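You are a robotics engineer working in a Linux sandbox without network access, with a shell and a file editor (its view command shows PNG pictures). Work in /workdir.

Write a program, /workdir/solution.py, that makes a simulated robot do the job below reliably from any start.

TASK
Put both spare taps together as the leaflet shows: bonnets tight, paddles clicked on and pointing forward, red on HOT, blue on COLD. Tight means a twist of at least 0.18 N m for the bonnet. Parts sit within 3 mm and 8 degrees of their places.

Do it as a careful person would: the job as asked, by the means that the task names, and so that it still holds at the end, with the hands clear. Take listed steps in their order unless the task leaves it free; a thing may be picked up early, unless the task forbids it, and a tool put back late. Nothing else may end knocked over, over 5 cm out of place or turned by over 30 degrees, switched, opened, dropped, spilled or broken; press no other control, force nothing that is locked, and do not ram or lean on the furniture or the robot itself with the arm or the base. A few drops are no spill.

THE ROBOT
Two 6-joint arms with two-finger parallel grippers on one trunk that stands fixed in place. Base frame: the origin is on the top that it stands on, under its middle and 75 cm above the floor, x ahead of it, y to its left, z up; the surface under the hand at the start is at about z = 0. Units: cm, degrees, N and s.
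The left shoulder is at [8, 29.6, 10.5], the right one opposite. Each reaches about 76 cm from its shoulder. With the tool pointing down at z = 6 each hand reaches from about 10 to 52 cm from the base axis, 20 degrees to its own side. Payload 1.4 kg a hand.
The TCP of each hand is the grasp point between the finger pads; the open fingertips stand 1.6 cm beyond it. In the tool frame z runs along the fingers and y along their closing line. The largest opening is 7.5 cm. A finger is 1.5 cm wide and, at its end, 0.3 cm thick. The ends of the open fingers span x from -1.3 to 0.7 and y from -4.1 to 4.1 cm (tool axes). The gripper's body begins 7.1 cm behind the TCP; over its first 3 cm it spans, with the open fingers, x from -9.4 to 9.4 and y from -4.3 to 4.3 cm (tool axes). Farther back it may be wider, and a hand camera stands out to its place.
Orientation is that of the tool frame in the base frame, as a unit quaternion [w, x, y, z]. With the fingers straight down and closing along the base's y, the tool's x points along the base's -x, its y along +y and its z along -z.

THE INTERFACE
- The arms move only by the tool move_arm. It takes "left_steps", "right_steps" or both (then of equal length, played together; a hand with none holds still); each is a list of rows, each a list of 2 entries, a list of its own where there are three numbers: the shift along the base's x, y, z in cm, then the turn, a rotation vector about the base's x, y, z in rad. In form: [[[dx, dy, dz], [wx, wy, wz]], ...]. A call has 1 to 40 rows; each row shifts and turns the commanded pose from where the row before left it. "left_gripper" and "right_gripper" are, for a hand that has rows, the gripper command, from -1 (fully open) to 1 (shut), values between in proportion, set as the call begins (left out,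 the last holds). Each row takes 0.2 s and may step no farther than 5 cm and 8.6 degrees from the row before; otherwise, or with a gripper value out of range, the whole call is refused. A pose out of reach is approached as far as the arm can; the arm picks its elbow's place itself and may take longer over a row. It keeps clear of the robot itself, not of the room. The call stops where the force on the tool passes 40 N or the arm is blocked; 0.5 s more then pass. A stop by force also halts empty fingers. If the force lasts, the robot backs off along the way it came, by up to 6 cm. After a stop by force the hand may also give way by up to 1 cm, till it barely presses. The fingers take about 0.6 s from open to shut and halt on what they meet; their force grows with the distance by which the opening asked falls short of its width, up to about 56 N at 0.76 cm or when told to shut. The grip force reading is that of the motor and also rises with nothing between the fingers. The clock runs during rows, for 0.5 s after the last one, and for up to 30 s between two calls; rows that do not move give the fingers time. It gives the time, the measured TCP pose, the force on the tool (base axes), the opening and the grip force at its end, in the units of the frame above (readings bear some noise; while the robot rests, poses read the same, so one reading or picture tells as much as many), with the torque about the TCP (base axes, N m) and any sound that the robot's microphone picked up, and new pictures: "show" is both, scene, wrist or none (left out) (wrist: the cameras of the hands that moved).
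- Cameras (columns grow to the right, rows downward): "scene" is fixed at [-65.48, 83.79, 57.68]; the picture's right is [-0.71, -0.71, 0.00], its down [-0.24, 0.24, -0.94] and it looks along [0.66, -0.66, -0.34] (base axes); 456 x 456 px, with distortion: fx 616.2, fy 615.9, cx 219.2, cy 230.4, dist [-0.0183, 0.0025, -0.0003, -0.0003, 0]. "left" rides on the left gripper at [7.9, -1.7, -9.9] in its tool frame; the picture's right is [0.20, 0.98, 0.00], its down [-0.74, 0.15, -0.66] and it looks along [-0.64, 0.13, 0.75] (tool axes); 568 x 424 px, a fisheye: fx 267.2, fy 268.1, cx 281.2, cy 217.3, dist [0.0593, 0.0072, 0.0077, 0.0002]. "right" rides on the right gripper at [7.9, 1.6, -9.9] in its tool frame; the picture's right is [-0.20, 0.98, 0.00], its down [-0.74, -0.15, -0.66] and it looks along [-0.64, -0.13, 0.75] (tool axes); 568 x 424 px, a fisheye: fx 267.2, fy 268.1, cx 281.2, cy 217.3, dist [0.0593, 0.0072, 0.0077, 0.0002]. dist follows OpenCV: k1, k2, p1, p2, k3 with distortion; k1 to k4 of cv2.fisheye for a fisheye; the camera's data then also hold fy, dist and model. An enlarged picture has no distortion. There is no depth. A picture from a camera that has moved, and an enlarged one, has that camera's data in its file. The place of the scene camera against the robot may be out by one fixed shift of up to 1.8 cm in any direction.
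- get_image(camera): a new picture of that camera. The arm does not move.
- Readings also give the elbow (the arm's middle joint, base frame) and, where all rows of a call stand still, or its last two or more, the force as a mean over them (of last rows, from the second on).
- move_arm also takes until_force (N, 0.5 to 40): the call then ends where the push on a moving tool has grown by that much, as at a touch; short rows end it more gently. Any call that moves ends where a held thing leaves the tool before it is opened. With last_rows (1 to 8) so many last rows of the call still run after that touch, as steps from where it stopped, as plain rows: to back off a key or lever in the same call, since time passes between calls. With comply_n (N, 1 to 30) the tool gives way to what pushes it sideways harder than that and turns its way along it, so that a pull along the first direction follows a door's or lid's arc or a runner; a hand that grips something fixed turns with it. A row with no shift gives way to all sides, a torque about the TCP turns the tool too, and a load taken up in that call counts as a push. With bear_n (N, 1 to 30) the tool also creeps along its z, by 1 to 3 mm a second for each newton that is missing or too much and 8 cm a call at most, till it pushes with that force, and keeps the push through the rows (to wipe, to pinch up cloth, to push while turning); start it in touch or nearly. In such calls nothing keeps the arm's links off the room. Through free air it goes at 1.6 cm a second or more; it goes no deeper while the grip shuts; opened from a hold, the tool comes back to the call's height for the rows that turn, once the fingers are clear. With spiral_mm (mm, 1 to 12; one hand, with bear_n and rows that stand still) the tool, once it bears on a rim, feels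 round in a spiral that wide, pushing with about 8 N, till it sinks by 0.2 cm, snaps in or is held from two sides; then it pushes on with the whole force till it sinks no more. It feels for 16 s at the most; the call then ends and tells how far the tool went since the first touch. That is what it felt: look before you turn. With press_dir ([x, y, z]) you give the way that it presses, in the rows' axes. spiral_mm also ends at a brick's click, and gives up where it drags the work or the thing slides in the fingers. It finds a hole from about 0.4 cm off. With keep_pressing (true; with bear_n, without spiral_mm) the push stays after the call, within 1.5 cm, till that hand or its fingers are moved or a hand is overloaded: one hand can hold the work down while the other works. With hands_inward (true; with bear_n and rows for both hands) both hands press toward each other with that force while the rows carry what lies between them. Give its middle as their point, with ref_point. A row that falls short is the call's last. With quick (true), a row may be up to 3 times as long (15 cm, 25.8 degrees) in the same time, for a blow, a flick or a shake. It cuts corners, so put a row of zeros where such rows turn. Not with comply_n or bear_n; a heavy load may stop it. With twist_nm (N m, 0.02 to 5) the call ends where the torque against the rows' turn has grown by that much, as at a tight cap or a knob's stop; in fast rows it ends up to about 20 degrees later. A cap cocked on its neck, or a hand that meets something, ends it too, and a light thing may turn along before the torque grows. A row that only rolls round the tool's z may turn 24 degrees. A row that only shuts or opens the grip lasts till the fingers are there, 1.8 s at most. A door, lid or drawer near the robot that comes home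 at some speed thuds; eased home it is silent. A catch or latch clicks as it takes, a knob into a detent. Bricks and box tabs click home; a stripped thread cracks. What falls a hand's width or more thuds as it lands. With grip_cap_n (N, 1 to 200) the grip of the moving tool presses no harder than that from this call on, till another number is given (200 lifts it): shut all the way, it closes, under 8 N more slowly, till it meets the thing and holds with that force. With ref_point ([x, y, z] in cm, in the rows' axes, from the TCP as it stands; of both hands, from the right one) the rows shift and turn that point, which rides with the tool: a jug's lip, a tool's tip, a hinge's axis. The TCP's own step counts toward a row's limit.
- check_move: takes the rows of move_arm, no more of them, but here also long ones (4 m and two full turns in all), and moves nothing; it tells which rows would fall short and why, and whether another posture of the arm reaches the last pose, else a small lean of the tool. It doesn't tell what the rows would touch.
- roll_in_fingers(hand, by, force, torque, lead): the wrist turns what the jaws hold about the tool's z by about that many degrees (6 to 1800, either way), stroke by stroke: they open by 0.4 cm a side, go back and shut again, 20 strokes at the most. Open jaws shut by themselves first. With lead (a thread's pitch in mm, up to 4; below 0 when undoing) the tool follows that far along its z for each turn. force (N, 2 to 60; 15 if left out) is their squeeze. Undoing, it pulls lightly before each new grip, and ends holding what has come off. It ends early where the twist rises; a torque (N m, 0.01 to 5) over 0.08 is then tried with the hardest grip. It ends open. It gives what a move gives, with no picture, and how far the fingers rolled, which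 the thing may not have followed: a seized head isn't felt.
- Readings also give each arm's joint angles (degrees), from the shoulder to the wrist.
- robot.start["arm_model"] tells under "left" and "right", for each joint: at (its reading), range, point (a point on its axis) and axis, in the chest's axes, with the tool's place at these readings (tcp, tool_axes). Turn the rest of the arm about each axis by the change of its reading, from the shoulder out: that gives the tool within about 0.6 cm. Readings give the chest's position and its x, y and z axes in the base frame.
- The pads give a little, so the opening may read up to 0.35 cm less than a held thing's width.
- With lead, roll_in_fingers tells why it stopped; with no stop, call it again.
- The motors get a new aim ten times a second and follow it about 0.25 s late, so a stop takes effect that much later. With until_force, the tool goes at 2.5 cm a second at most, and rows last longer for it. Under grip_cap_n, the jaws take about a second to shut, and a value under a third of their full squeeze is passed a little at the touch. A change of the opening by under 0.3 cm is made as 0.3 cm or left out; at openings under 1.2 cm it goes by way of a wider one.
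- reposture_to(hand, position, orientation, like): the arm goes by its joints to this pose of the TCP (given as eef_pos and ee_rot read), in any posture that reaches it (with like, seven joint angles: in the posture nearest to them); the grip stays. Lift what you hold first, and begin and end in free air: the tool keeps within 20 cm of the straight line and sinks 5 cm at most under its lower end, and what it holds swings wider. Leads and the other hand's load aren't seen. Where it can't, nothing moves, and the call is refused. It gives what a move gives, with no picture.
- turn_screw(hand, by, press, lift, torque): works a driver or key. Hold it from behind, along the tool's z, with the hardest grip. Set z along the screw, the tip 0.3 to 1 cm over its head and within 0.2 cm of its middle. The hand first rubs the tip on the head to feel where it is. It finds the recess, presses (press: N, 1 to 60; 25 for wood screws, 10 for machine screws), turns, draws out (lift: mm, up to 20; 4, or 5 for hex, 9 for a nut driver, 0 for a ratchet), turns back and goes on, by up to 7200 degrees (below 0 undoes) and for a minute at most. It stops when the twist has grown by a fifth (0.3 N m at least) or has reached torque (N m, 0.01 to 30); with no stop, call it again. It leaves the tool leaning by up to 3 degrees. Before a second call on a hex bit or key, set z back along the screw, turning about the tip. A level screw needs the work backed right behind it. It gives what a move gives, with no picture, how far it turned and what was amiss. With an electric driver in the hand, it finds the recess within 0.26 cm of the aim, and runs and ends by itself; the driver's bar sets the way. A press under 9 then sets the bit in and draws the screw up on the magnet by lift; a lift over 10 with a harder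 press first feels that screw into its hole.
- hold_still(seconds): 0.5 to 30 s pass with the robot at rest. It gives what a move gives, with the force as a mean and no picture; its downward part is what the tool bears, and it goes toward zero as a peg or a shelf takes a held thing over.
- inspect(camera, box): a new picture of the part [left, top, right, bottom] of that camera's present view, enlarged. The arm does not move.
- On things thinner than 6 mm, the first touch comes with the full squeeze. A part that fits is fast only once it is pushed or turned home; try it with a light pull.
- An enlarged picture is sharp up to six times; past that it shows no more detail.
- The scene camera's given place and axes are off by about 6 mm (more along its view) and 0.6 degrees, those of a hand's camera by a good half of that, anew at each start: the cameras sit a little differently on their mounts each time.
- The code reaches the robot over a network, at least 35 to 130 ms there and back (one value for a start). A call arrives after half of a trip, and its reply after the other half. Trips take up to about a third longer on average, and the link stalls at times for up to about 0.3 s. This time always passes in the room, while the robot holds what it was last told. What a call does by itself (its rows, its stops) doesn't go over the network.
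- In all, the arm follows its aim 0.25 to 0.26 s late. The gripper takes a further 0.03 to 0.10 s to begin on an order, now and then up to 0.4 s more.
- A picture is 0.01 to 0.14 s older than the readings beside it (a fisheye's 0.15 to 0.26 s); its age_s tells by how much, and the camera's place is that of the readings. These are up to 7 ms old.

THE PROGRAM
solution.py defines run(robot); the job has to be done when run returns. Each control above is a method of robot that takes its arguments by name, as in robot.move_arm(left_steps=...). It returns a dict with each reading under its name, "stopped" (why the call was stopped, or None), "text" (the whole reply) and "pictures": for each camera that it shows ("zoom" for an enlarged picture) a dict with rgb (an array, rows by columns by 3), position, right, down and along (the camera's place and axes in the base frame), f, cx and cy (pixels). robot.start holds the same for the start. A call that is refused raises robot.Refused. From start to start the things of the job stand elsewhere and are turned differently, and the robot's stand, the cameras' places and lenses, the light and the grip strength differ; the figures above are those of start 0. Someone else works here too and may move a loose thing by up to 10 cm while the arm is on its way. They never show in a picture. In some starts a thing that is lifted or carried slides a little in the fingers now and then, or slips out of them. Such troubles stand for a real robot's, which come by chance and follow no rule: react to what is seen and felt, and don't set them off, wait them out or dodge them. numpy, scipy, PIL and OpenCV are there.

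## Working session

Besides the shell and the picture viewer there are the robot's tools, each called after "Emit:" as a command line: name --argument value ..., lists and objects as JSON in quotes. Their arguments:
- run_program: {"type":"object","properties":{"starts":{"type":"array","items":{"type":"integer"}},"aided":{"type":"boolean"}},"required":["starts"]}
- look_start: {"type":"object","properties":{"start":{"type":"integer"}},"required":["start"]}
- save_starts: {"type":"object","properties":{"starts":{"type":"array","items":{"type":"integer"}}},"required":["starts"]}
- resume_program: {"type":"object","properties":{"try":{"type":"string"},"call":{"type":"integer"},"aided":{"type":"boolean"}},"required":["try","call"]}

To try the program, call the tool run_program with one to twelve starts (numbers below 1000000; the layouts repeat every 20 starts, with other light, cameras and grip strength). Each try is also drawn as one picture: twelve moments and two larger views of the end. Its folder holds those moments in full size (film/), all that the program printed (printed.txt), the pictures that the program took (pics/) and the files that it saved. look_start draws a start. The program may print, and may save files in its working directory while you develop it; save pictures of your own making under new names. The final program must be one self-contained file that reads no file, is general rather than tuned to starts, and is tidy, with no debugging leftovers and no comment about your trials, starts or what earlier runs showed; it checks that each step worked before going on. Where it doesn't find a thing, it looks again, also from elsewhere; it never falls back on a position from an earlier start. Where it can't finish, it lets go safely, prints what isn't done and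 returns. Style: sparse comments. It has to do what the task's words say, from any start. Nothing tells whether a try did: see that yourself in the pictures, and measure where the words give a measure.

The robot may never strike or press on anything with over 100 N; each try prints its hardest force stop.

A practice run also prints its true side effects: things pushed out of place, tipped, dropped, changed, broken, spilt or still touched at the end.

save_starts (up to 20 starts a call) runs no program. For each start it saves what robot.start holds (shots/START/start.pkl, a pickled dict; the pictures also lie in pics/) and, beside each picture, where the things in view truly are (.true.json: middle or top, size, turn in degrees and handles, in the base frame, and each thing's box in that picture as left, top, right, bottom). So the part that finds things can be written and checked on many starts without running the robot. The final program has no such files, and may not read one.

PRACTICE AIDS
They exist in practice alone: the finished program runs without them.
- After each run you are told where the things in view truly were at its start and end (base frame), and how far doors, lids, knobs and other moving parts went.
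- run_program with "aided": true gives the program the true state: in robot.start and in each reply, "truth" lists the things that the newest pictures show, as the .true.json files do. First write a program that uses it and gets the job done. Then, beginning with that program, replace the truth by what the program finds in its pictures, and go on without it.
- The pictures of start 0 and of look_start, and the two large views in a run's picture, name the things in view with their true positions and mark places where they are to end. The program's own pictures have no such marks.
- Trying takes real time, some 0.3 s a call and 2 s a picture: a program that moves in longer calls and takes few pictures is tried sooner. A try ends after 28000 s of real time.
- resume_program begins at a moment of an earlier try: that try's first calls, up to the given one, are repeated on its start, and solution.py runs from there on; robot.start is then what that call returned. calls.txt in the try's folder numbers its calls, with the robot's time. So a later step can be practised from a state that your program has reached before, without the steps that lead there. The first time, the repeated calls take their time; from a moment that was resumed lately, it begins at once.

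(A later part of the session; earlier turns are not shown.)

```bash
cd /workdir && mkdir -p old/src_041 && cp src/*.py old/src_041/ && cp solution.py old/solution_041.py && sed -n 1740,1990p solution.py
```

```text
        x, y = np.meshgrid(np.arange(-15 - beyond, 13.5, 1.5), np.arange(-33 - beyond, 41 + beyond, 1.5))
        cells = apply(self.scene.board, np.c_[x.ravel(), y.ravel(), np.zeros(x.size)])
        cells[:, 2] = self.scene.floor(cells) + 0.8
        return cells[~self.scene.on_robot(cells) & ((cells[:, 2] < PLATE_TOP) | (beyond > 0))]

    def survey(self, cells, least, wanted=None, count=0):
        """Maps the parts among the cells, or stops when it knows of so many of a wanted kind."""
        for view in self.sweep(cells, least):
            for thing in sight(view, self.scene, wanted):
                self.scene.enter(thing, close=False)
            if wanted and len(self.scene.likeliest(wanted, count)) == count:
                return

    def glance(self, arm, point):
        """Brings the map up to date round a point below the hand."""
        view = arm.zoom(point, 5.5)
        view.blocks += arm.load
        for thing in sight(view, self.scene):
            if thing.score > thing.kind.least + 0.05 and norm(thing.middle - point) < 14:
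                former = [relocate(view, self.scene, t, 0.6) for t in self.scene.things if t.same(thing)]
                self.scene.enter(strongest([thing, *former]), close=True)

    def relocate(self, arm, thing, reach):
        """Measures a part below the hand anew. One that has gone is struck off the map."""
        seen = relocate(arm.zoom(thing.middle, thing.kind.radius + reach + 0.6), self.scene, thing, reach)
        if seen is None:
            self.scene.things.remove(thing)
            self.scene.ghosts.append(thing)
            self.lost = thing.middle
            raise Trouble(f"the {thing.kind.name} is not where it was")
        thing.T = seen.T


# ---------------------------------------------------------------- the job

# The camera is unsure of a soft or wiry part's distance, so tries at fitting it aim a little nearer and farther.
ASIDES = {CUP: (0.04, 0.1, -0.03), SPRING: (0, 0.15, -0.15)}


def off_rim(G):
    """A pose raised till the fingertips clear the taps' rims."""
    return shifted(G, max(0, RIM + 0.15 - apply(G, FINGERTIP)[:, 2].min()) * UP)


def sink(arm, tap, top, bottom):
    """Lowers the held part onto a tap. A cup is twisted on the way, so that its rubber does not catch on the rim."""
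    unwinding = np.copysign(DEG, -arm.polar(top)[3]) * UP
    twists = [w * unwinding for w in (60, -60, 30, -30) if arm.reaches(about(tap, w * unwinding) @ bottom)]
    if arm.held.kind.shape is CUP and twists:
        path = [about(tap, t * twists[0]) @ shifted(top, t * (bottom - top)[:3, 3]) for t in np.linspace(0, 1, 9)]
        arm.lower(path, 9, enough=0.25)
    else:
        arm.lower([top, bottom], enough=0.25)


class Job(Explorer):
    def __init__(self, robot):
        super().__init__(robot)
        self.tight = set()
        self.disturbed = set()  # taps from which a part has been lifted again
        self.setbacks, self.patience = 0, 50

    def due(self):
        return next(filter(self.scene.lacking, KINDS.values()), None)

    def plan(self, kind, source=None):
        return Plan(self.scene, self.arms, kind, self.scene.lacking(kind), source, self.setbacks)

    def choose(self, things, arm=None):
        plans = [(self.plan(thing.kind, thing), thing) for thing in things]
        try:
            return simplest(lambda relays: [plan.pickup(arm, thing, relays) for plan, thing in plans])
        except Trouble:
            for thing in things:
                thing.misses += 2
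            raise

    def take(self, kind):
        """Picks up the part of a kind that is easiest to get onto a tap."""
        _, arm, G, _, _, thing = self.choose(self.scene.likeliest(kind, len(self.scene.lacking(kind))))
        self.travel(arm, self.scene.above(arm, G), kind.gape)
        self.learn(arm)
        self.glance(arm, thing.middle)
        thing = next(filter(thing.same, self.scene.things), None)
        if thing is None:
            raise Trouble(f"what looked like a {kind.name} is something else")
        self.relocate(arm, thing, 0.5)
        _, _, G, held, _, _ = self.choose([thing], arm)
        if np.abs(gap(arm.pose, self.scene.above(arm, G)) * [1, 1, 1, 8, 8, 8]).max() > 1:
            self.travel(arm, self.scene.above(arm, G))
            self.learn(arm)
        grasp = inv(thing.T) @ G
        thing.misses += 1
        arm.move(between(arm.pose, shifted(G, LOW_HOVER * UP)) + [shifted(G, 2 * UP)])
        self.relocate(arm, thing, 0.4)
        self.grasp(arm, thing.T @ grasp, held)
        self.scene.things.remove(thing)
        self.lift(arm)

    def grasp(self, arm, G, held):
        """Lowers the open fingers round a part and shuts them."""
        kind = held.kind
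        if arm.lower([shifted(G, 1.3 * UP), G], 5) > 0.45:
            raise Trouble(f"something is in the way of the fingers at the {kind.name}")
        arm.settle(G, 0.12)
        arm.close(kind.force)
        if not arm.grips(kind):
            raise Trouble(f"the fingers missed the {kind.name}")
        arm.held = Thing(kind, shifted(held.T, gap(arm.pose, G)[:3] * [1, 0, 1]))

    def lift(self, arm):
        find_held(arm.eye_load(), arm, lifted=False)
        self.rise(arm)

    def put_down(self, step):
        arm, kind, T = step.arm, step.held.kind, step.G @ step.held.T
        spot = self.scene.grounded(apply(T, kind.middle))
        self.travel(arm, self.scene.above(arm, step.G))
        self.learn(arm)
        self.glance(arm, spot)
        if any(norm((t.middle - spot)[:2]) < t.kind.radius / 2 + kind.radius + 0.5 for t in self.scene.loose()):
            raise Trouble(f"the place for the {kind.name} is taken")
        find_held(arm.eye_load(), arm, lifted=True)
        G = T @ inv(arm.held.T)
        if not arm.grips(kind) or arm.lower([shifted(G, 3 * UP), shifted(G, 0.8 * UP), shifted(G, -0.15 * UP)], 3) > 1.5:
            raise Trouble(f"the {kind.name} could not be put down")
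        arm.open(kind.gape)
        self.scene.enter(Thing(kind, kind.settled(T[:3, :3], spot), evidence=200), close=True)
        self.rise(arm)

    def set_aside(self, arm):
        plan = Plan(self.scene, self.arms, arm.held.kind, TAPS, setbacks=self.setbacks)
        self.put_down(simplest(lambda relays: [plan.putdown(arm, arm.held, -1)]))

    def sight_tap(self, arm, name, tap):
        """Measures the held part and the tap below it in one view. Gives the tap's pose."""
        kind = arm.held.kind
        low, high = apply(tap, 5.8 * UP), apply(arm.pose @ arm.held.T, kind.middle * [1, 1, 2])
        view = arm.zoom((low + high) / 2, 0.36 * norm(high - low) + 1.6)
        if not (arm.grips(kind) and find_held(view, arm, lifted=True)):
            arm.held.misses += 2
            raise Trouble(f"the {kind.name} does not sit in the fingers as it should")
        tap = find_tap(view, self.scene, name, shifted(tap, -tap[2, 3] * UP), arm.load)
        if tap is None:
            raise Trouble(f"the {name} tap is not to be seen")
        return tap

    def insert(self, step):
        """Brings the held part over its tap, by sight, lowers it till it is guided, and lets go."""
        arm, kind, name = step.arm, step.held.kind, step.tap
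        turned = (inv(self.scene.tap(name)) @ step.G @ step.held.T)[:3, :3]
        aside = ASIDES.get(kind.shape, (0, 0, 0))[arm.held.misses % 3] * tool_turn(yaw_of(step.G))[:, 0]

        def over(height):
            return shifted(tap @ pose(turned, height * UP) @ inv(arm.held.T), aside)

        def guided():
            T = inv(tap) @ arm.pose @ arm.held.T
            return T[2, 3] < kind.guided and (kind.shape.wiry or angle(T[:3, 2], UP) < 9 * DEG)

        tap, self.link.snapped = self.scene.tap(name), False
        start = over(kind.entry + 0.7)
        self.travel(arm, self.scene.above(arm, start, 1.2) if kind.round else shifted(start, 3.0 * arm.side * start[:3, 1]))
        self.learn(arm)
        tap = self.sight_tap(arm, name, self.scene.tap(name))
        if norm(gap(start, over(kind.entry))[3:]) > 12 * DEG:
            arm.held.misses += 1
            raise Trouble(f"the {kind.name} has swung in the fingers")
        if name in self.disturbed:
            self.audit(arm, name, tap)
        self.disturbed.add(name)
        arm.move(arm.line(over(kind.entry + 0.45)) + [over(kind.aim)])
        arm.settle(over(kind.aim))
        for tolerance in (0.055, 0.07, 0.085, 0.1) if kind.round else ():
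            tap = self.sight_tap(arm, name, tap)
            miss = gap(over(kind.aim) @ arm.held.T, arm.pose @ arm.held.T)
            if norm(miss[:2]) < tolerance and norm(miss[3:5]) < 2 * DEG:
                break
            arm.move(arm.line(over(kind.aim)))
        sink(arm, tap, over(kind.aim - 0.25), off_rim(over(kind.release)))
        if kind.firm and arm.held.misses and not guided():
            arm.play([], rest=3, bear_n=8, spiral_mm=3.5, press_dir=[0, 0, -1])
        if not (find_held(arm.eye_load(), arm, lifted=True, blocks=self.scene.mouth(name, tap)) and guided()):
            arm.held.misses += 1
            raise Trouble(f"the {kind.name} did not go onto the {name} tap")
        if not kind.round:
            self.click(arm)
        self.lost = tap[:3, 3]
        arm.open(kind.gape)
        self.rise(arm, max(2.5, kind.entry + 0.5 - kind.release))
        if not self.check_tap(arm if abs(pitch_of(arm.pose)) < 25 * DEG else self.visit(name, kind.gape), kind, name):
            raise Trouble(f"the {kind.name} is not on the {name} tap")

    def audit(self, arm, name, tap):
        """Makes sure that the part last fitted to a tap has not come off with another."""
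        fitted = self.scene.fitted[name]
        self.disturbed.discard(name)
        if not fitted or fitted[-1].shape is BONNET:
            return
        kind = fitted.pop()
        top = apply(tap, min(kind.seat + kind.height, 8.0) * UP)
        view = arm.zoom(top, kind.radius + 1.4)
        view.blocks += arm.load
        if not (hidden(top[None], view.eye, view.blocks, 0.2)[0] or find_on_tap(view, self.scene, kind, name, tap)):
            self.lost = tap[:3, 3]
            raise Trouble(f"the {kind.name} has come off the {name} tap")
        fitted.append(kind)

    def click(self, arm):
        """Presses a paddle till it is heard to snap on."""
        for force in (20, 26, 32):
            arm.move([shifted(arm.pose, -d * UP) for d in np.arange(0.3, 2.5, 0.3)], rest=0, until_force=force)
            if self.link.snapped:
                return
        arm.held.misses += 1
        raise Trouble("the paddle did not click on")

    def sits(self, kind, T):
        """Whether a part at T, in its tap's axes, is down and upright; a paddle also clicked on and pointing forward."""
        down = T[2, 3] < (kind.seat + 1.2 if kind.shape is CUP else kind.guided)
        upright = angle(T[:3, 2], UP) < (10 if kind.firm else 16) * DEG
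        return down and upright and (kind.round or (self.link.snapped and abs(heading(-T[:3, 0])) < 7 * DEG))

    def check_tap(self, arm, kind, name):
        """Looks for a part on the tap below the hand. Books it if it sits well, else takes it off again."""
        tap = self.scene.tap(name)
        view = arm.zoom(apply(tap, (-kind.middle[0], 0, 7.8 + (not kind.round))), kind.radius + 1.4)
        found = find_tap(view, self.scene, name, tap, placed(self.scene.seat(kind, name, kind.release), kind.shape.solids))
        tap = found if found is not None and kind.round else tap
        seen = find_on_tap(view, self.scene, kind, name, tap)
        if seen is None:
            return False
        self.lost = None
        if self.sits(kind, inv(tap) @ seen.T):
            self.scene.fitted[name].append(kind)
            self.disturbed.discard(name)
            return True
        self.disturbed.add(name)
        R = tool_turn(yaw_of(arm.pose))
        G = off_rim(pose(R, apply(seen.T, kind.grips[0] * UP) - 1.15 * R[:, 2]))
        self.lost = tap[:3, 3]
        self.grasp(arm, G, Thing(kind, pose(align(R.T @ seen.T[:3, 2], R.T @ seen.T[:3, 2] * [1, 0, 1])) @ inv(G) @ seen.T))
        self.lost, arm.held.misses = None, 3
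        self.lift(arm)
        return True

    def visit(self, name, gape, roll=0.0):
        """Brings the nearer hand over a tap. Gives its arm."""
        foot = self.scene.tap(name)[:3, 3]
        arm = min(self.arms, key=lambda arm: norm(foot - arm.base))
        self.travel(arm, self.scene.above(arm, pose(tool_turn(heading(foot - arm.base) + roll), foot + 10.5 * UP), 2.0), gape)
```

Emit:
run_program --starts '[444,445,446,447,448,449,450,451,452,453,454,455]'

```text
start 444: the program ran to its end; ended at 918 s after 544 calls; force stops 0; side effects: none; picture: runs/041_start444/film.png
truly, at the start (base frame, cm): seal cup middle [18.0, 3.0, 1.5], turned 77.0 degrees; valve stem middle [18.3, 25.9, 2.2], turned 88.0 degrees; spring middle [16.9, 14.2, 1.2], turned -64.0 degrees; seal cup middle [25.9, -23.4, 1.5], turned 179.0 degrees; valve stem middle [19.3, -14.5, 2.7], turned 178.0 degrees; spring middle [22.0, -29.0, 1.2], turned -23.0 degrees; bonnet middle [30.9, 9.9, 1.8], turned -85.0 degrees; red paddle middle [32.0, -32.1, 1.3], turned -175.0 degrees; bonnet middle [30.0, -23.0, 1.8], turned -90.0 degrees; blue paddle middle [29.7, 21.7, 1.2], turned -113.0 degrees; leaflet middle [55.6, -30.6, 13.3], turned -99.0 degrees; red hot water paddle middle [45.4, 35.1, 20.0], turned to -0.0 degrees (shut 0.0, open 20.0); blue cold water paddle middle [45.0, 24.8, 20.0], turned to -0.0 degrees (shut 0.0, open 20.0); drip tray grille middle [48.2, 30.2, 2.8], turned -92.0 degrees; drip tray middle [48.2, 30.2, 1.9], turned -92.0 degrees; tap holder middle [28.5, -8.0, 3.8], turned -90.0 degrees
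truly, at the end (base frame, cm): valve stem middle [28.2, -13.0, 7.7], turned 165.0 degrees; bonnet middle [28.3, -3.0, 7.3], turned -142.0 degrees; red paddle middle [26.2, -3.0, 9.5], turned -90.0 degrees; bonnet middle [28.3, -13.0, 7.3], turned -87.0 degrees; blue paddle middle [26.2, -13.0, 9.5], turned -90.0 degrees; red hot water paddle middle [45.4, 35.1, 20.0], turned to -0.0 degrees (shut 0.0, open 20.0); blue cold water paddle middle [45.0, 24.8, 20.0], turned to -0.0 degrees (shut 0.0, open 20.0); drip tray grille middle [48.2, 30.2, 2.8], turned -92.0 degrees; drip tray middle [48.2, 30.2, 1.9], turned -92.0 degrees; leaflet middle [55.6, -30.6, 13.3], turned -99.0 degrees; tap holder middle [28.5, -8.0, 3.8], turned -90.0 degrees; tap kit board middle [28.5, -8.0, 0.7], turned -90.0 degrees; water dispenser middle [59.0, 29.7, 19.3], turned -92.0 degrees; dispenser plug middle [37.0, -72.5, 18.0], turned 180.0 degrees; bottle seat middle [61.3, 29.6, 35.3], turned -92.0 degrees
truly, parts that move: red hot water paddle turns from 0 (shut) to 20 (open) degrees: -0 at the start, -0 to -0 on the way, -0 at the end; blue cold water paddle turns from 0 (shut) to 20 (open) degrees: -0 at the start, -0 to -0 on the way, -0 at the end
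the valve stem did not go onto the HOT tap; trying again
the red paddle has swung in the fingers; trying again
stopped in row 13 (left hand): the held thing left the tool; trying again
stopped in row 10 (right hand): the held thing left the tool; trying again
both taps are put together

start 445: the program ran to its end; ended at 838 s after 459 calls; force stops 0; side effects: none; picture: runs/041_start445/film.png
truly, at the start (base frame, cm): seal cup middle [24.9, 17.4, 1.5], turned -169.0 degrees; valve stem middle [22.7, 27.2, 2.7], turned 103.0 degrees; spring middle [35.0, 26.4, 1.2], turned 145.0 degrees; seal cup middle [20.7, 16.8, 1.5], turned 23.0 degrees; valve stem middle [27.5, -17.2, 2.7], turned 46.0 degrees; spring middle [16.5, -18.6, 1.2], turned 38.0 degrees; bonnet middle [29.7, 20.4, 1.8], turned -132.0 degrees; red paddle middle [18.9, -12.7, 1.3], turned 26.0 degrees; bonnet middle [30.0, -13.0, 1.8], turned -90.0 degrees; blue paddle middle [20.2, 38.3, 0.8], turned 153.0 degrees; leaflet middle [55.6, -21.7, 13.3], turned -97.0 degrees; blue cold water paddle middle [45.0, 34.8, 20.0], turned to -0.0 degrees (shut 0.0, open 20.0); tap holder middle [28.5, 2.0, 3.8], turned -90.0 degrees; tap kit board middle [28.5, 2.0, 0.7], turned -90.0 degrees; red hot water paddle middle [45.4, 45.1, 20.0], turned to -0.0 degrees (shut 0.0, open 20.0); drip tray grille middle [48.2, 40.2, 2.8], turned -92.0 degrees
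truly, at the end (base frame, cm): valve stem middle [28.3, -3.0, 7.7], turned 64.0 degrees; bonnet middle [28.3, 7.0, 7.3], turned 92.0 degrees; red paddle middle [26.3, 7.0, 9.5], turned -90.0 degrees; bonnet middle [28.3, -3.0, 7.3], turned -37.0 degrees; blue paddle middle [26.2, -3.0, 9.5], turned -90.0 degrees; blue cold water paddle middle [45.0, 34.8, 20.0], turned to -0.0 degrees (shut 0.0, open 20.0); red hot water paddle middle [45.4, 45.1, 20.0], turned to -0.0 degrees (shut 0.0, open 20.0); drip tray grille middle [48.2, 40.2, 2.8], turned -92.0 degrees; dispenser plug middle [37.0, -62.5, 18.0], turned 180.0 degrees; drip tray middle [48.2, 40.2, 1.9], turned -92.0 degrees; leaflet middle [55.6, -21.7, 13.3], turned -97.0 degrees; water dispenser middle [59.0, 39.7, 19.3], turned -92.0 degrees; tap holder middle [28.5, 2.0, 3.8], turned -90.0 degrees; tap kit board middle [28.5, 2.0, 0.7], turned -90.0 degrees; grey and yellow cloth middle [57.3, 12.3, 1.1], its own corners [[49.1, 19.0, 0.3], [44.2, 19.5, 0.3], [55.0, 22.8, 0.3], [48.2, 15.5, 0.8]], 32% lying open
truly, parts that move: blue cold water paddle turns from 0 (shut) to 20 (open) degrees: -0 at the start, -0 to -0 on the way, -0 at the end; red hot water paddle turns from 0 (shut) to 20 (open) degrees: -0 at the start, -0 to -0 on the way, -0 at the end
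stopped in row 4 (left hand): the held thing left the tool; trying again
both taps are put together

start 446: the program ran to its end; ended at 813 s after 498 calls; force stops 0; side effects: none; picture: runs/041_start446/film.png
truly, at the start (base frame, cm): seal cup middle [19.8, 9.3, 1.5], turned 76.0 degrees; valve stem middle [21.7, 26.1, 2.2], turned 73.0 degrees; spring middle [16.5, 16.2, 1.2], turned 38.0 degrees; seal cup middle [18.0, -8.7, 1.5], turned -136.0 degrees; valve stem middle [18.1, -21.7, 2.7], turned -40.0 degrees; spring middle [24.3, -24.5, 1.2], turned 42.0 degrees; bonnet middle [30.2, 9.2, 1.8], turned 28.0 degrees; red paddle middle [19.7, -30.5, 1.3], turned -90.0 degrees; bonnet middle [33.0, -26.1, 1.8], turned -118.0 degrees; blue paddle middle [26.0, 28.9, 0.8], turned 0.0 degrees; red hot water paddle middle [45.4, 35.1, 20.0], turned to -0.0 degrees (shut 0.0, open 20.0); leaflet middle [61.0, -30.2, 13.3], turned -91.0 degrees; blue cold water paddle middle [45.0, 24.8, 20.0], turned to -0.0 degrees (shut 0.0, open 20.0); drip tray grille middle [48.2, 30.2, 2.8], turned -92.0 degrees; drip tray middle [48.2, 30.2, 1.9], turned -92.0 degrees; tap holder middle [28.5, -8.0, 3.8], turned -90.0 degrees
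truly, at the end (base frame, cm): valve stem middle [28.2, -13.0, 7.7], turned -29.0 degrees; bonnet middle [28.3, -3.0, 7.3], turned -13.0 degrees; red paddle middle [26.2, -3.0, 9.5], turned -90.0 degrees; bonnet middle [28.2, -13.0, 7.3], turned -170.0 degrees; blue paddle middle [26.2, -13.0, 9.5], turned -90.0 degrees; red hot water paddle middle [45.4, 35.1, 20.0], turned to -0.0 degrees (shut 0.0, open 20.0); blue cold water paddle middle [45.0, 24.8, 20.0], turned to -0.0 degrees (shut 0.0, open 20.0); drip tray grille middle [48.2, 30.2, 2.8], turned -92.0 degrees; drip tray middle [48.2, 30.2, 1.9], turned -92.0 degrees; tap holder middle [28.5, -8.0, 3.8], turned -90.0 degrees; tap kit board middle [28.5, -8.0, 0.7], turned -90.0 degrees; leaflet middle [61.0, -30.2, 13.3], turned -91.0 degrees; dispenser plug middle [37.0, -72.5, 18.0], turned 180.0 degrees; water dispenser middle [59.0, 29.7, 19.3], turned -92.0 degrees; bottle seat middle [61.3, 29.6, 35.3], turned -92.0 degrees
truly, parts that move: red hot water paddle turns from 0 (shut) to 20 (open) degrees: -0 at the start, -0 to -0 on the way, -0 at the end; blue cold water paddle turns from 0 (shut) to 20 (open) degrees: -0 at the start, -0 to -0 on the way, -0 at the end
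both taps are put together

start 447: the program ran to its end; ended at 802 s after 459 calls; force stops 0; side effects: none; picture: runs/041_start447/film.png
truly, at the start (base frame, cm): seal cup middle [16.6, 7.6, 1.5], turned -140.0 degrees; valve stem middle [33.3, 35.6, 2.2], turned 48.0 degrees; spring middle [16.9, 36.9, 0.7], turned 124.0 degrees; seal cup middle [22.9, -13.9, 1.5], turned -124.0 degrees; valve stem middle [19.4, -23.2, 2.7], turned -22.0 degrees; spring middle [16.6, 2.5, 1.2], turned -59.0 degrees; bonnet middle [28.7, 16.9, 1.8], turned -113.0 degrees; red paddle middle [30.9, -18.6, 1.3], turned 107.0 degrees; bonnet middle [30.0, -13.0, 1.8], turned -90.0 degrees; blue paddle middle [27.1, 25.0, 1.3], turned 176.0 degrees; blue cold water paddle middle [45.0, 34.8, 20.0], turned to -0.0 degrees (shut 0.0, open 20.0); leaflet middle [57.3, -18.9, 13.3], turned -91.0 degrees; tap holder middle [28.5, 2.0, 3.8], turned -90.0 degrees; tap kit board middle [28.5, 2.0, 0.7], turned -90.0 degrees; drip tray grille middle [48.2, 40.2, 2.8], turned -92.0 degrees; red hot water paddle middle [45.4, 45.1, 20.0], turned to -0.0 degrees (shut 0.0, open 20.0)
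truly, at the end (base frame, cm): valve stem middle [28.2, -2.9, 7.7], turned 14.0 degrees; bonnet middle [28.3, 7.0, 7.3], turned 120.0 degrees; red paddle middle [26.2, 7.0, 9.5], turned -90.0 degrees; bonnet middle [28.3, -3.0, 7.3], turned -70.0 degrees; blue paddle middle [26.2, -3.0, 9.5], turned -90.0 degrees; blue cold water paddle middle [45.0, 34.8, 20.0], turned to -0.0 degrees (shut 0.0, open 20.0); red hot water paddle middle [45.4, 45.1, 20.0], turned to -0.0 degrees (shut 0.0, open 20.0); dispenser plug middle [37.0, -62.5, 18.0], turned 180.0 degrees; drip tray grille middle [48.2, 40.2, 2.8], turned -92.0 degrees; drip tray middle [48.2, 40.2, 1.9], turned -92.0 degrees; leaflet middle [57.3, -18.9, 13.3], turned -91.0 degrees; water dispenser middle [59.0, 39.7, 19.3], turned -92.0 degrees; tap holder middle [28.5, 2.0, 3.8], turned -90.0 degrees; tap kit board middle [28.5, 2.0, 0.7], turned -90.0 degrees; grey and yellow cloth middle [57.3, 12.3, 1.1], its own corners [[49.1, 19.0, 0.3], [44.2, 19.5, 0.3], [55.0, 22.8, 0.3], [48.2, 15.5, 0.8]], 32% lying open
truly, parts that move: blue cold water paddle turns from 0 (shut) to 20 (open) degrees: -0 at the start, -0 to -0 on the way, -0 at the end; red hot water paddle turns from 0 (shut) to 20 (open) degrees: -0 at the start, -0 to -0 on the way, -0 at the end
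both taps are put together

start 448: the program ran to its end; ended at 992 s after 554 calls; force stops 0; side effects: none; picture: runs/041_start448/film.png
truly, at the start (base frame, cm): seal cup middle [27.7, -21.7, 1.5], turned -60.0 degrees; valve stem middle [22.1, 16.3, 2.7], turned 92.0 degrees; spring middle [24.0, 20.5, 1.2], turned 38.0 degrees; seal cup middle [22.8, -25.1, 1.5], turned -54.0 degrees; valve stem middle [25.5, -29.7, 2.7], turned 167.0 degrees; spring middle [19.5, -30.4, 1.2], turned 94.0 degrees; bonnet middle [32.5, 9.6, 1.8], turned -35.0 degrees; red paddle middle [19.2, -14.6, 1.3], turned -169.0 degrees; bonnet middle [31.9, -24.7, 1.8], turned -178.0 degrees; blue paddle middle [30.3, 20.3, 1.0], turned -22.0 degrees; leaflet middle [55.5, -35.2, 13.3], turned -88.0 degrees; red hot water paddle middle [45.4, 35.1, 20.0], turned to -0.0 degrees (shut 0.0, open 20.0); blue cold water paddle middle [45.0, 24.8, 20.0], turned to -0.0 degrees (shut 0.0, open 20.0); drip tray grille middle [48.2, 30.2, 2.8], turned -92.0 degrees; drip tray middle [48.2, 30.2, 1.9], turned -92.0 degrees; tap holder middle [28.5, -8.0, 3.8], turned -90.0 degrees
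truly, at the end (base frame, cm): valve stem middle [28.2, -13.0, 7.7], turned -159.0 degrees; bonnet middle [28.3, -3.0, 7.3], turned -79.0 degrees; red paddle middle [26.2, -3.0, 9.5], turned -90.0 degrees; bonnet middle [28.2, -13.0, 7.3], turned 178.0 degrees; blue paddle middle [26.2, -13.0, 9.5], turned -90.0 degrees; red hot water paddle middle [45.4, 35.1, 20.0], turned to -0.0 degrees (shut 0.0, open 20.0); blue cold water paddle middle [45.0, 24.8, 20.0], turned to -0.0 degrees (shut 0.0, open 20.0); drip tray grille middle [48.2, 30.2, 2.8], turned -92.0 degrees; drip tray middle [48.2, 30.2, 1.9], turned -92.0 degrees; leaflet middle [55.5, -35.2, 13.3], turned -88.0 degrees; tap holder middle [28.4, -8.0, 3.8], turned -90.0 degrees; tap kit board middle [28.5, -8.0, 0.7], turned -90.0 degrees; dispenser plug middle [37.0, -72.5, 18.0], turned 180.0 degrees; water dispenser middle [59.0, 29.7, 19.3], turned -92.0 degrees
truly, parts that move: red hot water paddle turns from 0 (shut) to 20 (open) degrees: -0 at the start, -0 to -0 on the way, -0 at the end; blue cold water paddle turns from 0 (shut) to 20 (open) degrees: -0 at the start, -0 to -0 on the way, -0 at the end
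the spring is not where it was; trying again
stopped in row 5 (right hand): the held thing left the tool; trying again
the red paddle did not go onto the HOT tap; trying again
both taps are put together

start 449: the program ran to its end; ended at 886 s after 495 calls; force stops 0; side effects: none; picture: runs/041_start449/film.png
truly, at the start (base frame, cm): seal cup middle [25.7, -23.5, 1.5], turned -82.0 degrees; valve stem middle [34.2, 20.1, 2.7], turned -77.0 degrees; spring middle [24.0, 14.5, 1.2], turned 123.0 degrees; seal cup middle [21.1, -14.0, 1.5], turned -89.0 degrees; valve stem middle [22.0, -24.8, 2.7], turned -105.0 degrees; bonnet middle [33.5, 9.7, 1.8], turned 32.0 degrees; red paddle middle [31.6, -31.9, 1.3], turned 70.0 degrees; bonnet middle [30.0, -23.0, 1.8], turned -90.0 degrees; blue paddle middle [15.0, 15.7, 1.0], turned -179.0 degrees; leaflet middle [59.5, -30.1, 13.3], turned -92.0 degrees; blue cold water paddle middle [45.0, 24.8, 20.0], turned to -0.0 degrees (shut 0.0, open 20.0); drip tray grille middle [48.2, 30.2, 2.8], turned -92.0 degrees; drip tray middle [48.2, 30.2, 1.9], turned -92.0 degrees; tap holder middle [28.5, -8.0, 3.8], turned -90.0 degrees; tap kit board middle [28.5, -8.0, 0.7], turned -90.0 degrees; water dispenser middle [59.0, 29.7, 19.3], turned -92.0 degrees
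truly, at the end (base frame, cm): valve stem middle [28.3, -13.0, 7.7], turned -87.0 degrees; bonnet middle [28.3, -3.0, 7.3], turned -55.0 degrees; red paddle middle [26.2, -3.0, 9.5], turned -90.0 degrees; bonnet middle [28.2, -13.0, 7.3], turned -141.0 degrees; blue paddle middle [26.2, -13.0, 9.5], turned -90.0 degrees; red hot water paddle middle [45.4, 35.1, 20.0], turned to -0.0 degrees (shut 0.0, open 20.0); blue cold water paddle middle [45.0, 24.8, 20.0], turned to -0.0 degrees (shut 0.0, open 20.0); drip tray grille middle [48.2, 30.2, 2.8], turned -92.0 degrees; drip tray middle [48.2, 30.2, 1.9], turned -92.0 degrees; tap holder middle [28.4, -8.0, 3.8], turned -90.0 degrees; tap kit board middle [28.5, -8.0, 0.7], turned -90.0 degrees; leaflet middle [59.5, -30.1, 13.3], turned -92.0 degrees; dispenser plug middle [37.0, -72.5, 18.0], turned 180.0 degrees; water dispenser middle [59.0, 29.7, 19.3], turned -92.0 degrees; bottle seat middle [61.3, 29.6, 35.3], turned -92.0 degrees
truly, parts that move: blue cold water paddle turns from 0 (shut) to 20 (open) degrees: -0 at the start, -0 to -0 on the way, -0 at the end; red hot water paddle turns from 0 (shut) to 20 (open) degrees: -0 at the start, -0 to -0 on the way, -0 at the end
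the seal cup is not where it was; trying again
the seal cup is not where it was; trying again
stopped in row 17 (right hand): the held thing left the tool; trying again
both taps are put together

start 450: the program ran to its end; ended at 755 s after 423 calls; force stops 0; side effects: none; picture: runs/041_start450/film.png
truly, at the start (base frame, cm): seal cup middle [19.5, 10.2, 1.5], turned 79.0 degrees; valve stem middle [24.6, 25.1, 2.7], turned -115.0 degrees; spring middle [34.8, 27.7, 1.2], turned -115.0 degrees; seal cup middle [21.0, 1.2, 1.5], turned -91.0 degrees; valve stem middle [21.8, -20.7, 2.7], turned 14.0 degrees; spring middle [17.4, -13.1, 1.2], turned -152.0 degrees; bonnet middle [28.9, 15.9, 1.8], turned 73.0 degrees; red paddle middle [30.0, -23.9, 1.3], turned -18.0 degrees; bonnet middle [30.0, -13.0, 1.8], turned -90.0 degrees; blue paddle middle [28.4, 33.6, 1.0], turned -147.0 degrees; leaflet middle [53.5, -20.9, 13.3], turned -92.0 degrees; blue cold water paddle middle [45.0, 34.8, 20.0], turned to -0.0 degrees (shut 0.0, open 20.0); tap holder middle [28.5, 2.0, 3.8], turned -90.0 degrees; drip tray grille middle [48.2, 40.2, 2.8], turned -92.0 degrees; tap kit board middle [28.5, 2.0, 0.7], turned -90.0 degrees; red hot water paddle middle [45.4, 45.1, 20.0], turned to -0.0 degrees (shut 0.0, open 20.0)
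truly, at the end (base frame, cm): valve stem middle [28.2, -3.0, 7.7], turned 45.0 degrees; bonnet middle [28.3, 7.0, 7.3], turned -26.0 degrees; red paddle middle [26.2, 7.0, 9.5], turned -90.0 degrees; bonnet middle [28.2, -3.0, 7.3], turned -169.0 degrees; blue paddle middle [26.2, -3.0, 9.5], turned -91.0 degrees; blue cold water paddle middle [45.0, 34.8, 20.0], turned to -0.0 degrees (shut 0.0, open 20.0); red hot water paddle middle [45.4, 45.1, 20.0], turned to -0.0 degrees (shut 0.0, open 20.0); drip tray grille middle [48.2, 40.2, 2.8], turned -92.0 degrees; dispenser plug middle [37.0, -62.5, 18.0], turned 180.0 degrees; drip tray middle [48.2, 40.2, 1.9], turned -92.0 degrees; leaflet middle [53.5, -20.9, 13.3], turned -92.0 degrees; water dispenser middle [59.0, 39.7, 19.3], turned -92.0 degrees; tap holder middle [28.5, 2.0, 3.8], turned -90.0 degrees; tap kit board middle [28.5, 2.0, 0.7], turned -90.0 degrees; grey and yellow cloth middle [57.3, 12.3, 1.1], its own corners [[49.1, 19.0, 0.3], [44.2, 19.5, 0.3], [55.0, 22.8, 0.3], [48.2, 15.5, 0.8]], 32% lying open
truly, parts that move: blue cold water paddle turns from 0 (shut) to 20 (open) degrees: -0 at the start, -0 to -0 on the way, -0 at the end; red hot water paddle turns from 0 (shut) to 20 (open) degrees: -0 at the start, -0 to -0 on the way, -0 at the end
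both taps are put together

start 451: the program ran to its end; ended at 776 s after 533 calls; force stops 0; side effects: none; picture: runs/041_start451/film.png
truly, at the start (base frame, cm): seal cup middle [17.6, -15.4, 1.5], turned -33.0 degrees; valve stem middle [17.1, 29.9, 2.7], turned -101.0 degrees; spring middle [32.3, 26.3, 1.2], turned -89.0 degrees; seal cup middle [24.3, -23.3, 1.5], turned 38.0 degrees; valve stem middle [31.1, -23.1, 2.7], turned 13.0 degrees; bonnet middle [34.0, 18.3, 1.8], turned 162.0 degrees; red paddle middle [18.9, -22.8, 1.3], turned 3.0 degrees; bonnet middle [30.0, -13.0, 1.8], turned -90.0 degrees; blue paddle middle [26.2, 25.8, 1.3], turned -81.0 degrees; blue cold water paddle middle [45.0, 34.8, 20.0], turned to -0.0 degrees (shut 0.0, open 20.0); leaflet middle [57.6, -21.8, 13.3], turned -78.0 degrees; tap holder middle [28.5, 2.0, 3.8], turned -90.0 degrees; tap kit board middle [28.5, 2.0, 0.7], turned -90.0 degrees; drip tray grille middle [48.2, 40.2, 2.8], turned -92.0 degrees; red hot water paddle middle [45.4, 45.1, 20.0], turned to -0.0 degrees (shut 0.0, open 20.0); drip tray middle [48.2, 40.2, 1.9], turned -92.0 degrees
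truly, at the end (base frame, cm): valve stem middle [28.3, -3.0, 7.7], turned 43.0 degrees; bonnet middle [28.3, 7.0, 7.3], turned 84.0 degrees; red paddle middle [26.3, 7.0, 9.5], turned -90.0 degrees; bonnet middle [28.3, -3.0, 7.3], turned -100.0 degrees; blue paddle middle [26.2, -3.0, 9.5], turned -90.0 degrees; blue cold water paddle middle [45.0, 34.8, 20.0], turned to -0.0 degrees (shut 0.0, open 20.0); red hot water paddle middle [45.4, 45.1, 20.0], turned to -0.0 degrees (shut 0.0, open 20.0); drip tray grille middle [48.2, 40.2, 2.8], turned -92.0 degrees; dispenser plug middle [37.0, -62.5, 18.0], turned 180.0 degrees; drip tray middle [48.2, 40.2, 1.9], turned -92.0 degrees; leaflet middle [57.6, -21.8, 13.3], turned -78.0 degrees; water dispenser middle [59.0, 39.7, 19.3], turned -92.0 degrees; tap holder middle [28.5, 2.0, 3.8], turned -90.0 degrees; tap kit board middle [28.5, 2.0, 0.7], turned -90.0 degrees; bottle seat middle [61.3, 39.6, 35.3], turned -92.0 degrees; grey and yellow cloth middle [57.3, 12.3, 1.1], its own corners [[49.1, 19.0, 0.3], [44.2, 19.5, 0.3], [55.0, 22.8, 0.3], [48.2, 15.5, 0.8]], 32% lying open
truly, parts that move: blue cold water paddle turns from 0 (shut) to 20 (open) degrees: -0 at the start, -0 to -0 on the way, -0 at the end; red hot water paddle turns from 0 (shut) to 20 (open) degrees: -0 at the start, -0 to -0 on the way, -0 at the end
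the right arm cannot reach [28.4 -3.7 12.4]; trying again
both taps are put together

start 452: the program ran to its end; ended at 841 s after 479 calls; force stops 0; side effects: none; picture: runs/041_start452/film.png
truly, at the start (base frame, cm): seal cup middle [18.4, 4.2, 1.5], turned -118.0 degrees; valve stem middle [24.9, 21.1, 2.2], turned 129.0 degrees; spring middle [38.8, 20.3, 0.7], turned 19.0 degrees; seal cup middle [19.5, -38.4, 1.5], turned -20.0 degrees; valve stem middle [23.7, -34.0, 2.7], turned -59.0 degrees; spring middle [25.7, -30.6, 1.2], turned -128.0 degrees; bonnet middle [29.0, 2.7, 1.8], turned -73.0 degrees; red paddle middle [29.4, -37.6, 1.3], turned 28.0 degrees; bonnet middle [31.8, -28.0, 1.8], turned 1.0 degrees; blue paddle middle [25.6, 11.5, 1.3], turned -172.0 degrees; red hot water paddle middle [45.4, 30.1, 20.0], turned to -0.0 degrees (shut 0.0, open 20.0); leaflet middle [55.7, -44.5, 13.3], turned -94.0 degrees; tap holder middle [28.5, -13.0, 3.8], turned -90.0 degrees; tap kit board middle [28.5, -13.0, 0.7], turned -90.0 degrees; blue cold water paddle middle [45.0, 19.8, 20.0], turned to -0.0 degrees (shut 0.0, open 20.0); drip tray grille middle [48.2, 25.2, 2.8], turned -92.0 degrees
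truly, at the end (base frame, cm): bonnet middle [28.3, -18.0, 7.3], turned -139.0 degrees; red paddle middle [26.2, -8.0, 9.5], turned -90.0 degrees; bonnet middle [28.3, -8.0, 7.3], turned -26.0 degrees; blue paddle middle [26.2, -18.0, 9.5], turned -90.0 degrees; red hot water paddle middle [45.4, 30.1, 20.0], turned to -0.0 degrees (shut 0.0, open 20.0); blue cold water paddle middle [45.0, 19.8, 20.0], turned to -0.0 degrees (shut 0.0, open 20.0); tap holder middle [28.5, -13.0, 3.8], turned -90.0 degrees; tap kit board middle [28.5, -13.0, 0.7], turned -90.0 degrees; drip tray grille middle [48.2, 25.2, 2.8], turned -92.0 degrees; drip tray middle [48.2, 25.2, 1.9], turned -92.0 degrees; leaflet middle [55.7, -44.5, 13.3], turned -94.0 degrees; water dispenser middle [59.0, 24.7, 19.3], turned -92.0 degrees; dispenser plug middle [37.0, -77.5, 18.0], turned 180.0 degrees; bottle seat middle [61.3, 24.6, 35.3], turned -92.0 degrees
truly, parts that move: red hot water paddle turns from 0 (shut) to 20 (open) degrees: -0 at the start, -0 to -0 on the way, -0 at the end; blue cold water paddle turns from 0 (shut) to 20 (open) degrees: -0 at the start, -0 to -0 on the way, -0 at the end
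both taps are put together

start 453: the program ran to its end; ended at 804 s after 434 calls; force stops 0; side effects: none; picture: runs/041_start453/film.png
truly, at the start (base frame, cm): seal cup middle [19.0, -3.7, 1.5], turned 78.0 degrees; valve stem middle [17.1, 12.9, 2.7], turned 21.0 degrees; spring middle [26.8, 13.6, 1.2], turned 76.0 degrees; seal cup middle [25.5, 5.9, 1.5], turned -72.0 degrees; valve stem middle [22.6, -29.1, 2.7], turned -26.0 degrees; spring middle [20.2, -12.2, 1.2], turned 25.0 degrees; bonnet middle [33.0, 7.2, 1.8], turned 104.0 degrees; red paddle middle [27.6, -30.0, 1.3], turned 21.0 degrees; bonnet middle [30.0, -23.0, 1.8], turned -90.0 degrees; blue paddle middle [30.2, 19.3, 1.2], turned -172.0 degrees; leaflet middle [59.1, -33.6, 13.3], turned -90.0 degrees; blue cold water paddle middle [45.0, 24.8, 20.0], turned to -0.0 degrees (shut 0.0, open 20.0); drip tray grille middle [48.2, 30.2, 2.8], turned -92.0 degrees; drip tray middle [48.2, 30.2, 1.9], turned -92.0 degrees; tap holder middle [28.5, -8.0, 3.8], turned -90.0 degrees; tap kit board middle [28.5, -8.0, 0.7], turned -90.0 degrees
truly, at the end (base frame, cm): valve stem middle [28.2, -13.0, 7.7], turned 20.0 degrees; bonnet middle [28.3, -3.0, 7.3], turned 126.0 degrees; red paddle middle [26.2, -3.0, 9.5], turned -90.0 degrees; bonnet middle [28.2, -13.0, 7.3], turned -133.0 degrees; blue paddle middle [26.2, -13.0, 9.5], turned -90.0 degrees; red hot water paddle middle [45.4, 35.1, 20.0], turned to -0.0 degrees (shut 0.0, open 20.0); blue cold water paddle middle [45.0, 24.8, 20.0], turned to -0.0 degrees (shut 0.0, open 20.0); drip tray grille middle [48.2, 30.2, 2.8], turned -92.0 degrees; drip tray middle [48.2, 30.2, 1.9], turned -92.0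 degrees; tap holder middle [28.4, -8.0, 3.8], turned -90.0 degrees; leaflet middle [59.1, -33.6, 13.3], turned -90.0 degrees; tap kit board middle [28.5, -8.0, 0.7], turned -90.0 degrees; dispenser plug middle [37.0, -72.5, 18.0], turned 180.0 degrees; water dispenser middle [59.0, 29.7, 19.3], turned -92.0 degrees; bottle seat middle [61.3, 29.6, 35.3], turned -92.0 degrees
truly, parts that move: blue cold water paddle turns from 0 (shut) to 20 (open) degrees: -0 at the start, -0 to -0 on the way, -0 at the end; red hot water paddle turns from 0 (shut) to 20 (open) degrees: -0 at the start, -0 to -0 on the way, -0 at the end
both taps are put together

start 454: the program ran to its end; ended at 750 s after 439 calls; force stops 0; side effects: none; picture: runs/041_start454/film.png
truly, at the start (base frame, cm): seal cup middle [19.7, -17.2, 1.5], turned -107.0 degrees; valve stem middle [25.8, 14.9, 2.2], turned -102.0 degrees; spring middle [27.1, 2.8, 1.2], turned -124.0 degrees; seal cup middle [20.8, -27.3, 1.5], turned 13.0 degrees; valve stem middle [24.5, -42.0, 2.7], turned 57.0 degrees; bonnet middle [30.0, -8.0, 1.8], turned -90.0 degrees; red paddle middle [31.5, -46.5, 1.3], turned -90.0 degrees; bonnet middle [34.2, -40.6, 1.8], turned 81.0 degrees; blue paddle middle [17.5, 9.4, 0.8], turned 93.0 degrees; tap holder middle [28.5, -23.0, 3.8], turned -90.0 degrees; tap kit board middle [28.5, -23.0, 0.7], turned -90.0 degrees; red hot water paddle middle [45.4, 20.1, 20.0], turned to -0.0 degrees (shut 0.0, open 20.0); drip tray grille middle [48.2, 15.2, 2.8], turned -92.0 degrees; blue cold water paddle middle [45.0, 9.8, 20.0], turned to -0.0 degrees (shut 0.0, open 20.0); drip tray middle [48.2, 15.2, 1.9], turned -92.0 degrees; grey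 and yellow cloth middle [57.3, -12.7, 1.1], its own corners [[49.1, -6.0, 0.3], [44.2, -5.5, 0.3], [55.0, -2.2, 0.3], [48.2, -9.5, 0.8]], 32% lying open
truly, at the end (base frame, cm): seal cup middle [28.2, -28.0, 5.7], turned 157.0 degrees; valve stem middle [28.2, -28.0, 7.7], turned -166.0 degrees; spring middle [28.1, -18.1, 7.6], turned -154.0 degrees; seal cup middle [28.2, -18.0, 5.7], turned 28.0 degrees; valve stem middle [28.2, -18.0, 7.7], turned 117.0 degrees; spring middle [28.2, -28.0, 7.6], turned -10.0 degrees; bonnet middle [28.3, -18.0, 7.3], turned 141.0 degrees; red paddle middle [26.2, -18.0, 9.5], turned -90.0 degrees; bonnet middle [28.2, -28.0, 7.3], turned 67.0 degrees; blue paddle middle [26.2, -28.0, 9.5], turned -90.0 degrees; tap holder middle [28.5, -23.0, 3.8], turned -90.0 degrees; tap kit board middle [28.5, -23.0, 0.7], turned -90.0 degrees; red hot water paddle middle [45.4, 20.1, 20.0], turned to -0.0 degrees (shut 0.0, open 20.0); leaflet middle [56.1, -52.7, 13.3], turned -101.0 degrees; drip tray grille middle [48.2, 15.2, 2.8], turned -92.0 degrees; blue cold water paddle middle [45.0, 9.8, 20.0], turned to -0.0 degrees (shut 0.0, open 20.0)
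truly, parts that move: red hot water paddle turns from 0 (shut) to 20 (open) degrees: -0 at the start, -0 to -0 on the way, -0 at the end; blue cold water paddle turns from 0 (shut) to 20 (open) degrees: -0 at the start, -0 to -0 on the way, -0 at the end
the red paddle did not go onto the HOT tap; trying again
both taps are put together

start 455: the program ran to its end; ended at 1913 s after 1036 calls; force stops 0; side effects: none; picture: runs/041_start455/film.png
truly, at the start (base frame, cm): seal cup middle [19.1, -20.9, 1.5], turned 3.0 degrees; valve stem middle [24.6, 1.2, 2.7], turned 130.0 degrees; spring middle [30.2, 13.7, 0.7], turned 81.0 degrees; seal cup middle [25.9, -47.4, 1.5], turned -23.0 degrees; valve stem middle [20.4, -33.3, 2.7], turned 14.0 degrees; spring middle [24.9, -41.3, 1.2], turned 77.0 degrees; bonnet middle [28.1, -8.7, 1.8], turned -78.0 degrees; red paddle middle [31.5, -46.5, 1.3], turned -90.0 degrees; bonnet middle [29.7, -40.5, 1.8], turned 47.0 degrees; blue paddle middle [22.3, 13.0, 0.8], turned 168.0 degrees; red hot water paddle middle [45.4, 20.1, 20.0], turned to -0.0 degrees (shut 0.0, open 20.0); blue cold water paddle middle [45.0, 9.8, 20.0], turned to -0.0 degrees (shut 0.0, open 20.0); drip tray grille middle [48.2, 15.2, 2.8], turned -92.0 degrees; drip tray middle [48.2, 15.2, 1.9], turned -92.0 degrees; water dispenser middle [59.0, 14.7, 19.3], turned -92.0 degrees; tap holder middle [28.5, -23.0, 3.8], turned -90.0 degrees
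truly, at the end (base frame, cm): valve stem middle [28.3, -28.0, 7.7], turned 85.0 degrees; valve stem middle [28.3, -18.0, 7.7], turned 74.0 degrees; spring middle [28.4, -28.1, 7.7], turned 126.0 degrees; bonnet middle [24.6, -11.7, 2.4], turned -4.0 degrees; red paddle middle [31.4, -46.5, 1.3], turned -90.0 degrees; bonnet middle [28.3, -18.0, 7.3], turned 91.0 degrees; blue paddle middle [22.3, 13.0, 0.8], turned 168.0 degrees; tap holder middle [28.5, -23.0, 3.8], turned -90.0 degrees; tap kit board middle [28.5, -23.0, 0.7], turned -90.0 degrees; red hot water paddle middle [45.4, 20.1, 20.0], turned to -0.0 degrees (shut 0.0, open 20.0); leaflet middle [54.7, -49.5, 13.3], turned -96.0 degrees; drip tray grille middle [48.2, 15.2, 2.8], turned -92.0 degrees; blue cold water paddle middle [45.0, 9.8, 20.0], turned to -0.0 degrees (shut 0.0, open 20.0); drip tray middle [48.2, 15.2, 1.9], turned -92.0 degrees; water dispenser middle [59.0, 14.7, 19.3], turned -92.0 degrees; grey and yellow cloth middle [57.3, -12.7, 1.1], its own corners [[49.1, -6.0, 0.3], [44.2, -5.5, 0.3], [55.0, -2.2, 0.3], [48.2, -9.5, 0.8]], 32% lying open
truly, parts that move: red hot water paddle turns from 0 (shut) to 20 (open) degrees: -0 at the start, -0 to -0 on the way, -0 at the end; blue cold water paddle turns from 0 (shut) to 20 (open) degrees: -0 at the start, -0 to -0 on the way, -0 at the end
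stopped in row 7 (right hand): the held thing left the tool; trying again
the bonnet is not where it was; trying again
the bonnet is not where it was; trying again
the bonnet is not where it was; trying again
no bonnet is to be had; trying again
the bonnet is not where it was; trying again
the bonnet is not where it was; trying again
the right arm finds no clear way; trying again
the right arm finds no clear way; trying again
the right arm finds no clear way; trying again
the right arm finds no clear way; trying again
the right arm finds no clear way; trying again
the right arm finds no clear way; trying again
the right arm finds no clear way; trying again
the right arm finds no clear way; trying again
the right arm finds no clear way; trying again
the right arm finds no clear way; trying again
giving up: too many setbacks
not done: bonnet on COLD, red paddle on HOT, blue paddle on COLD, bonnet tight on COLD
```

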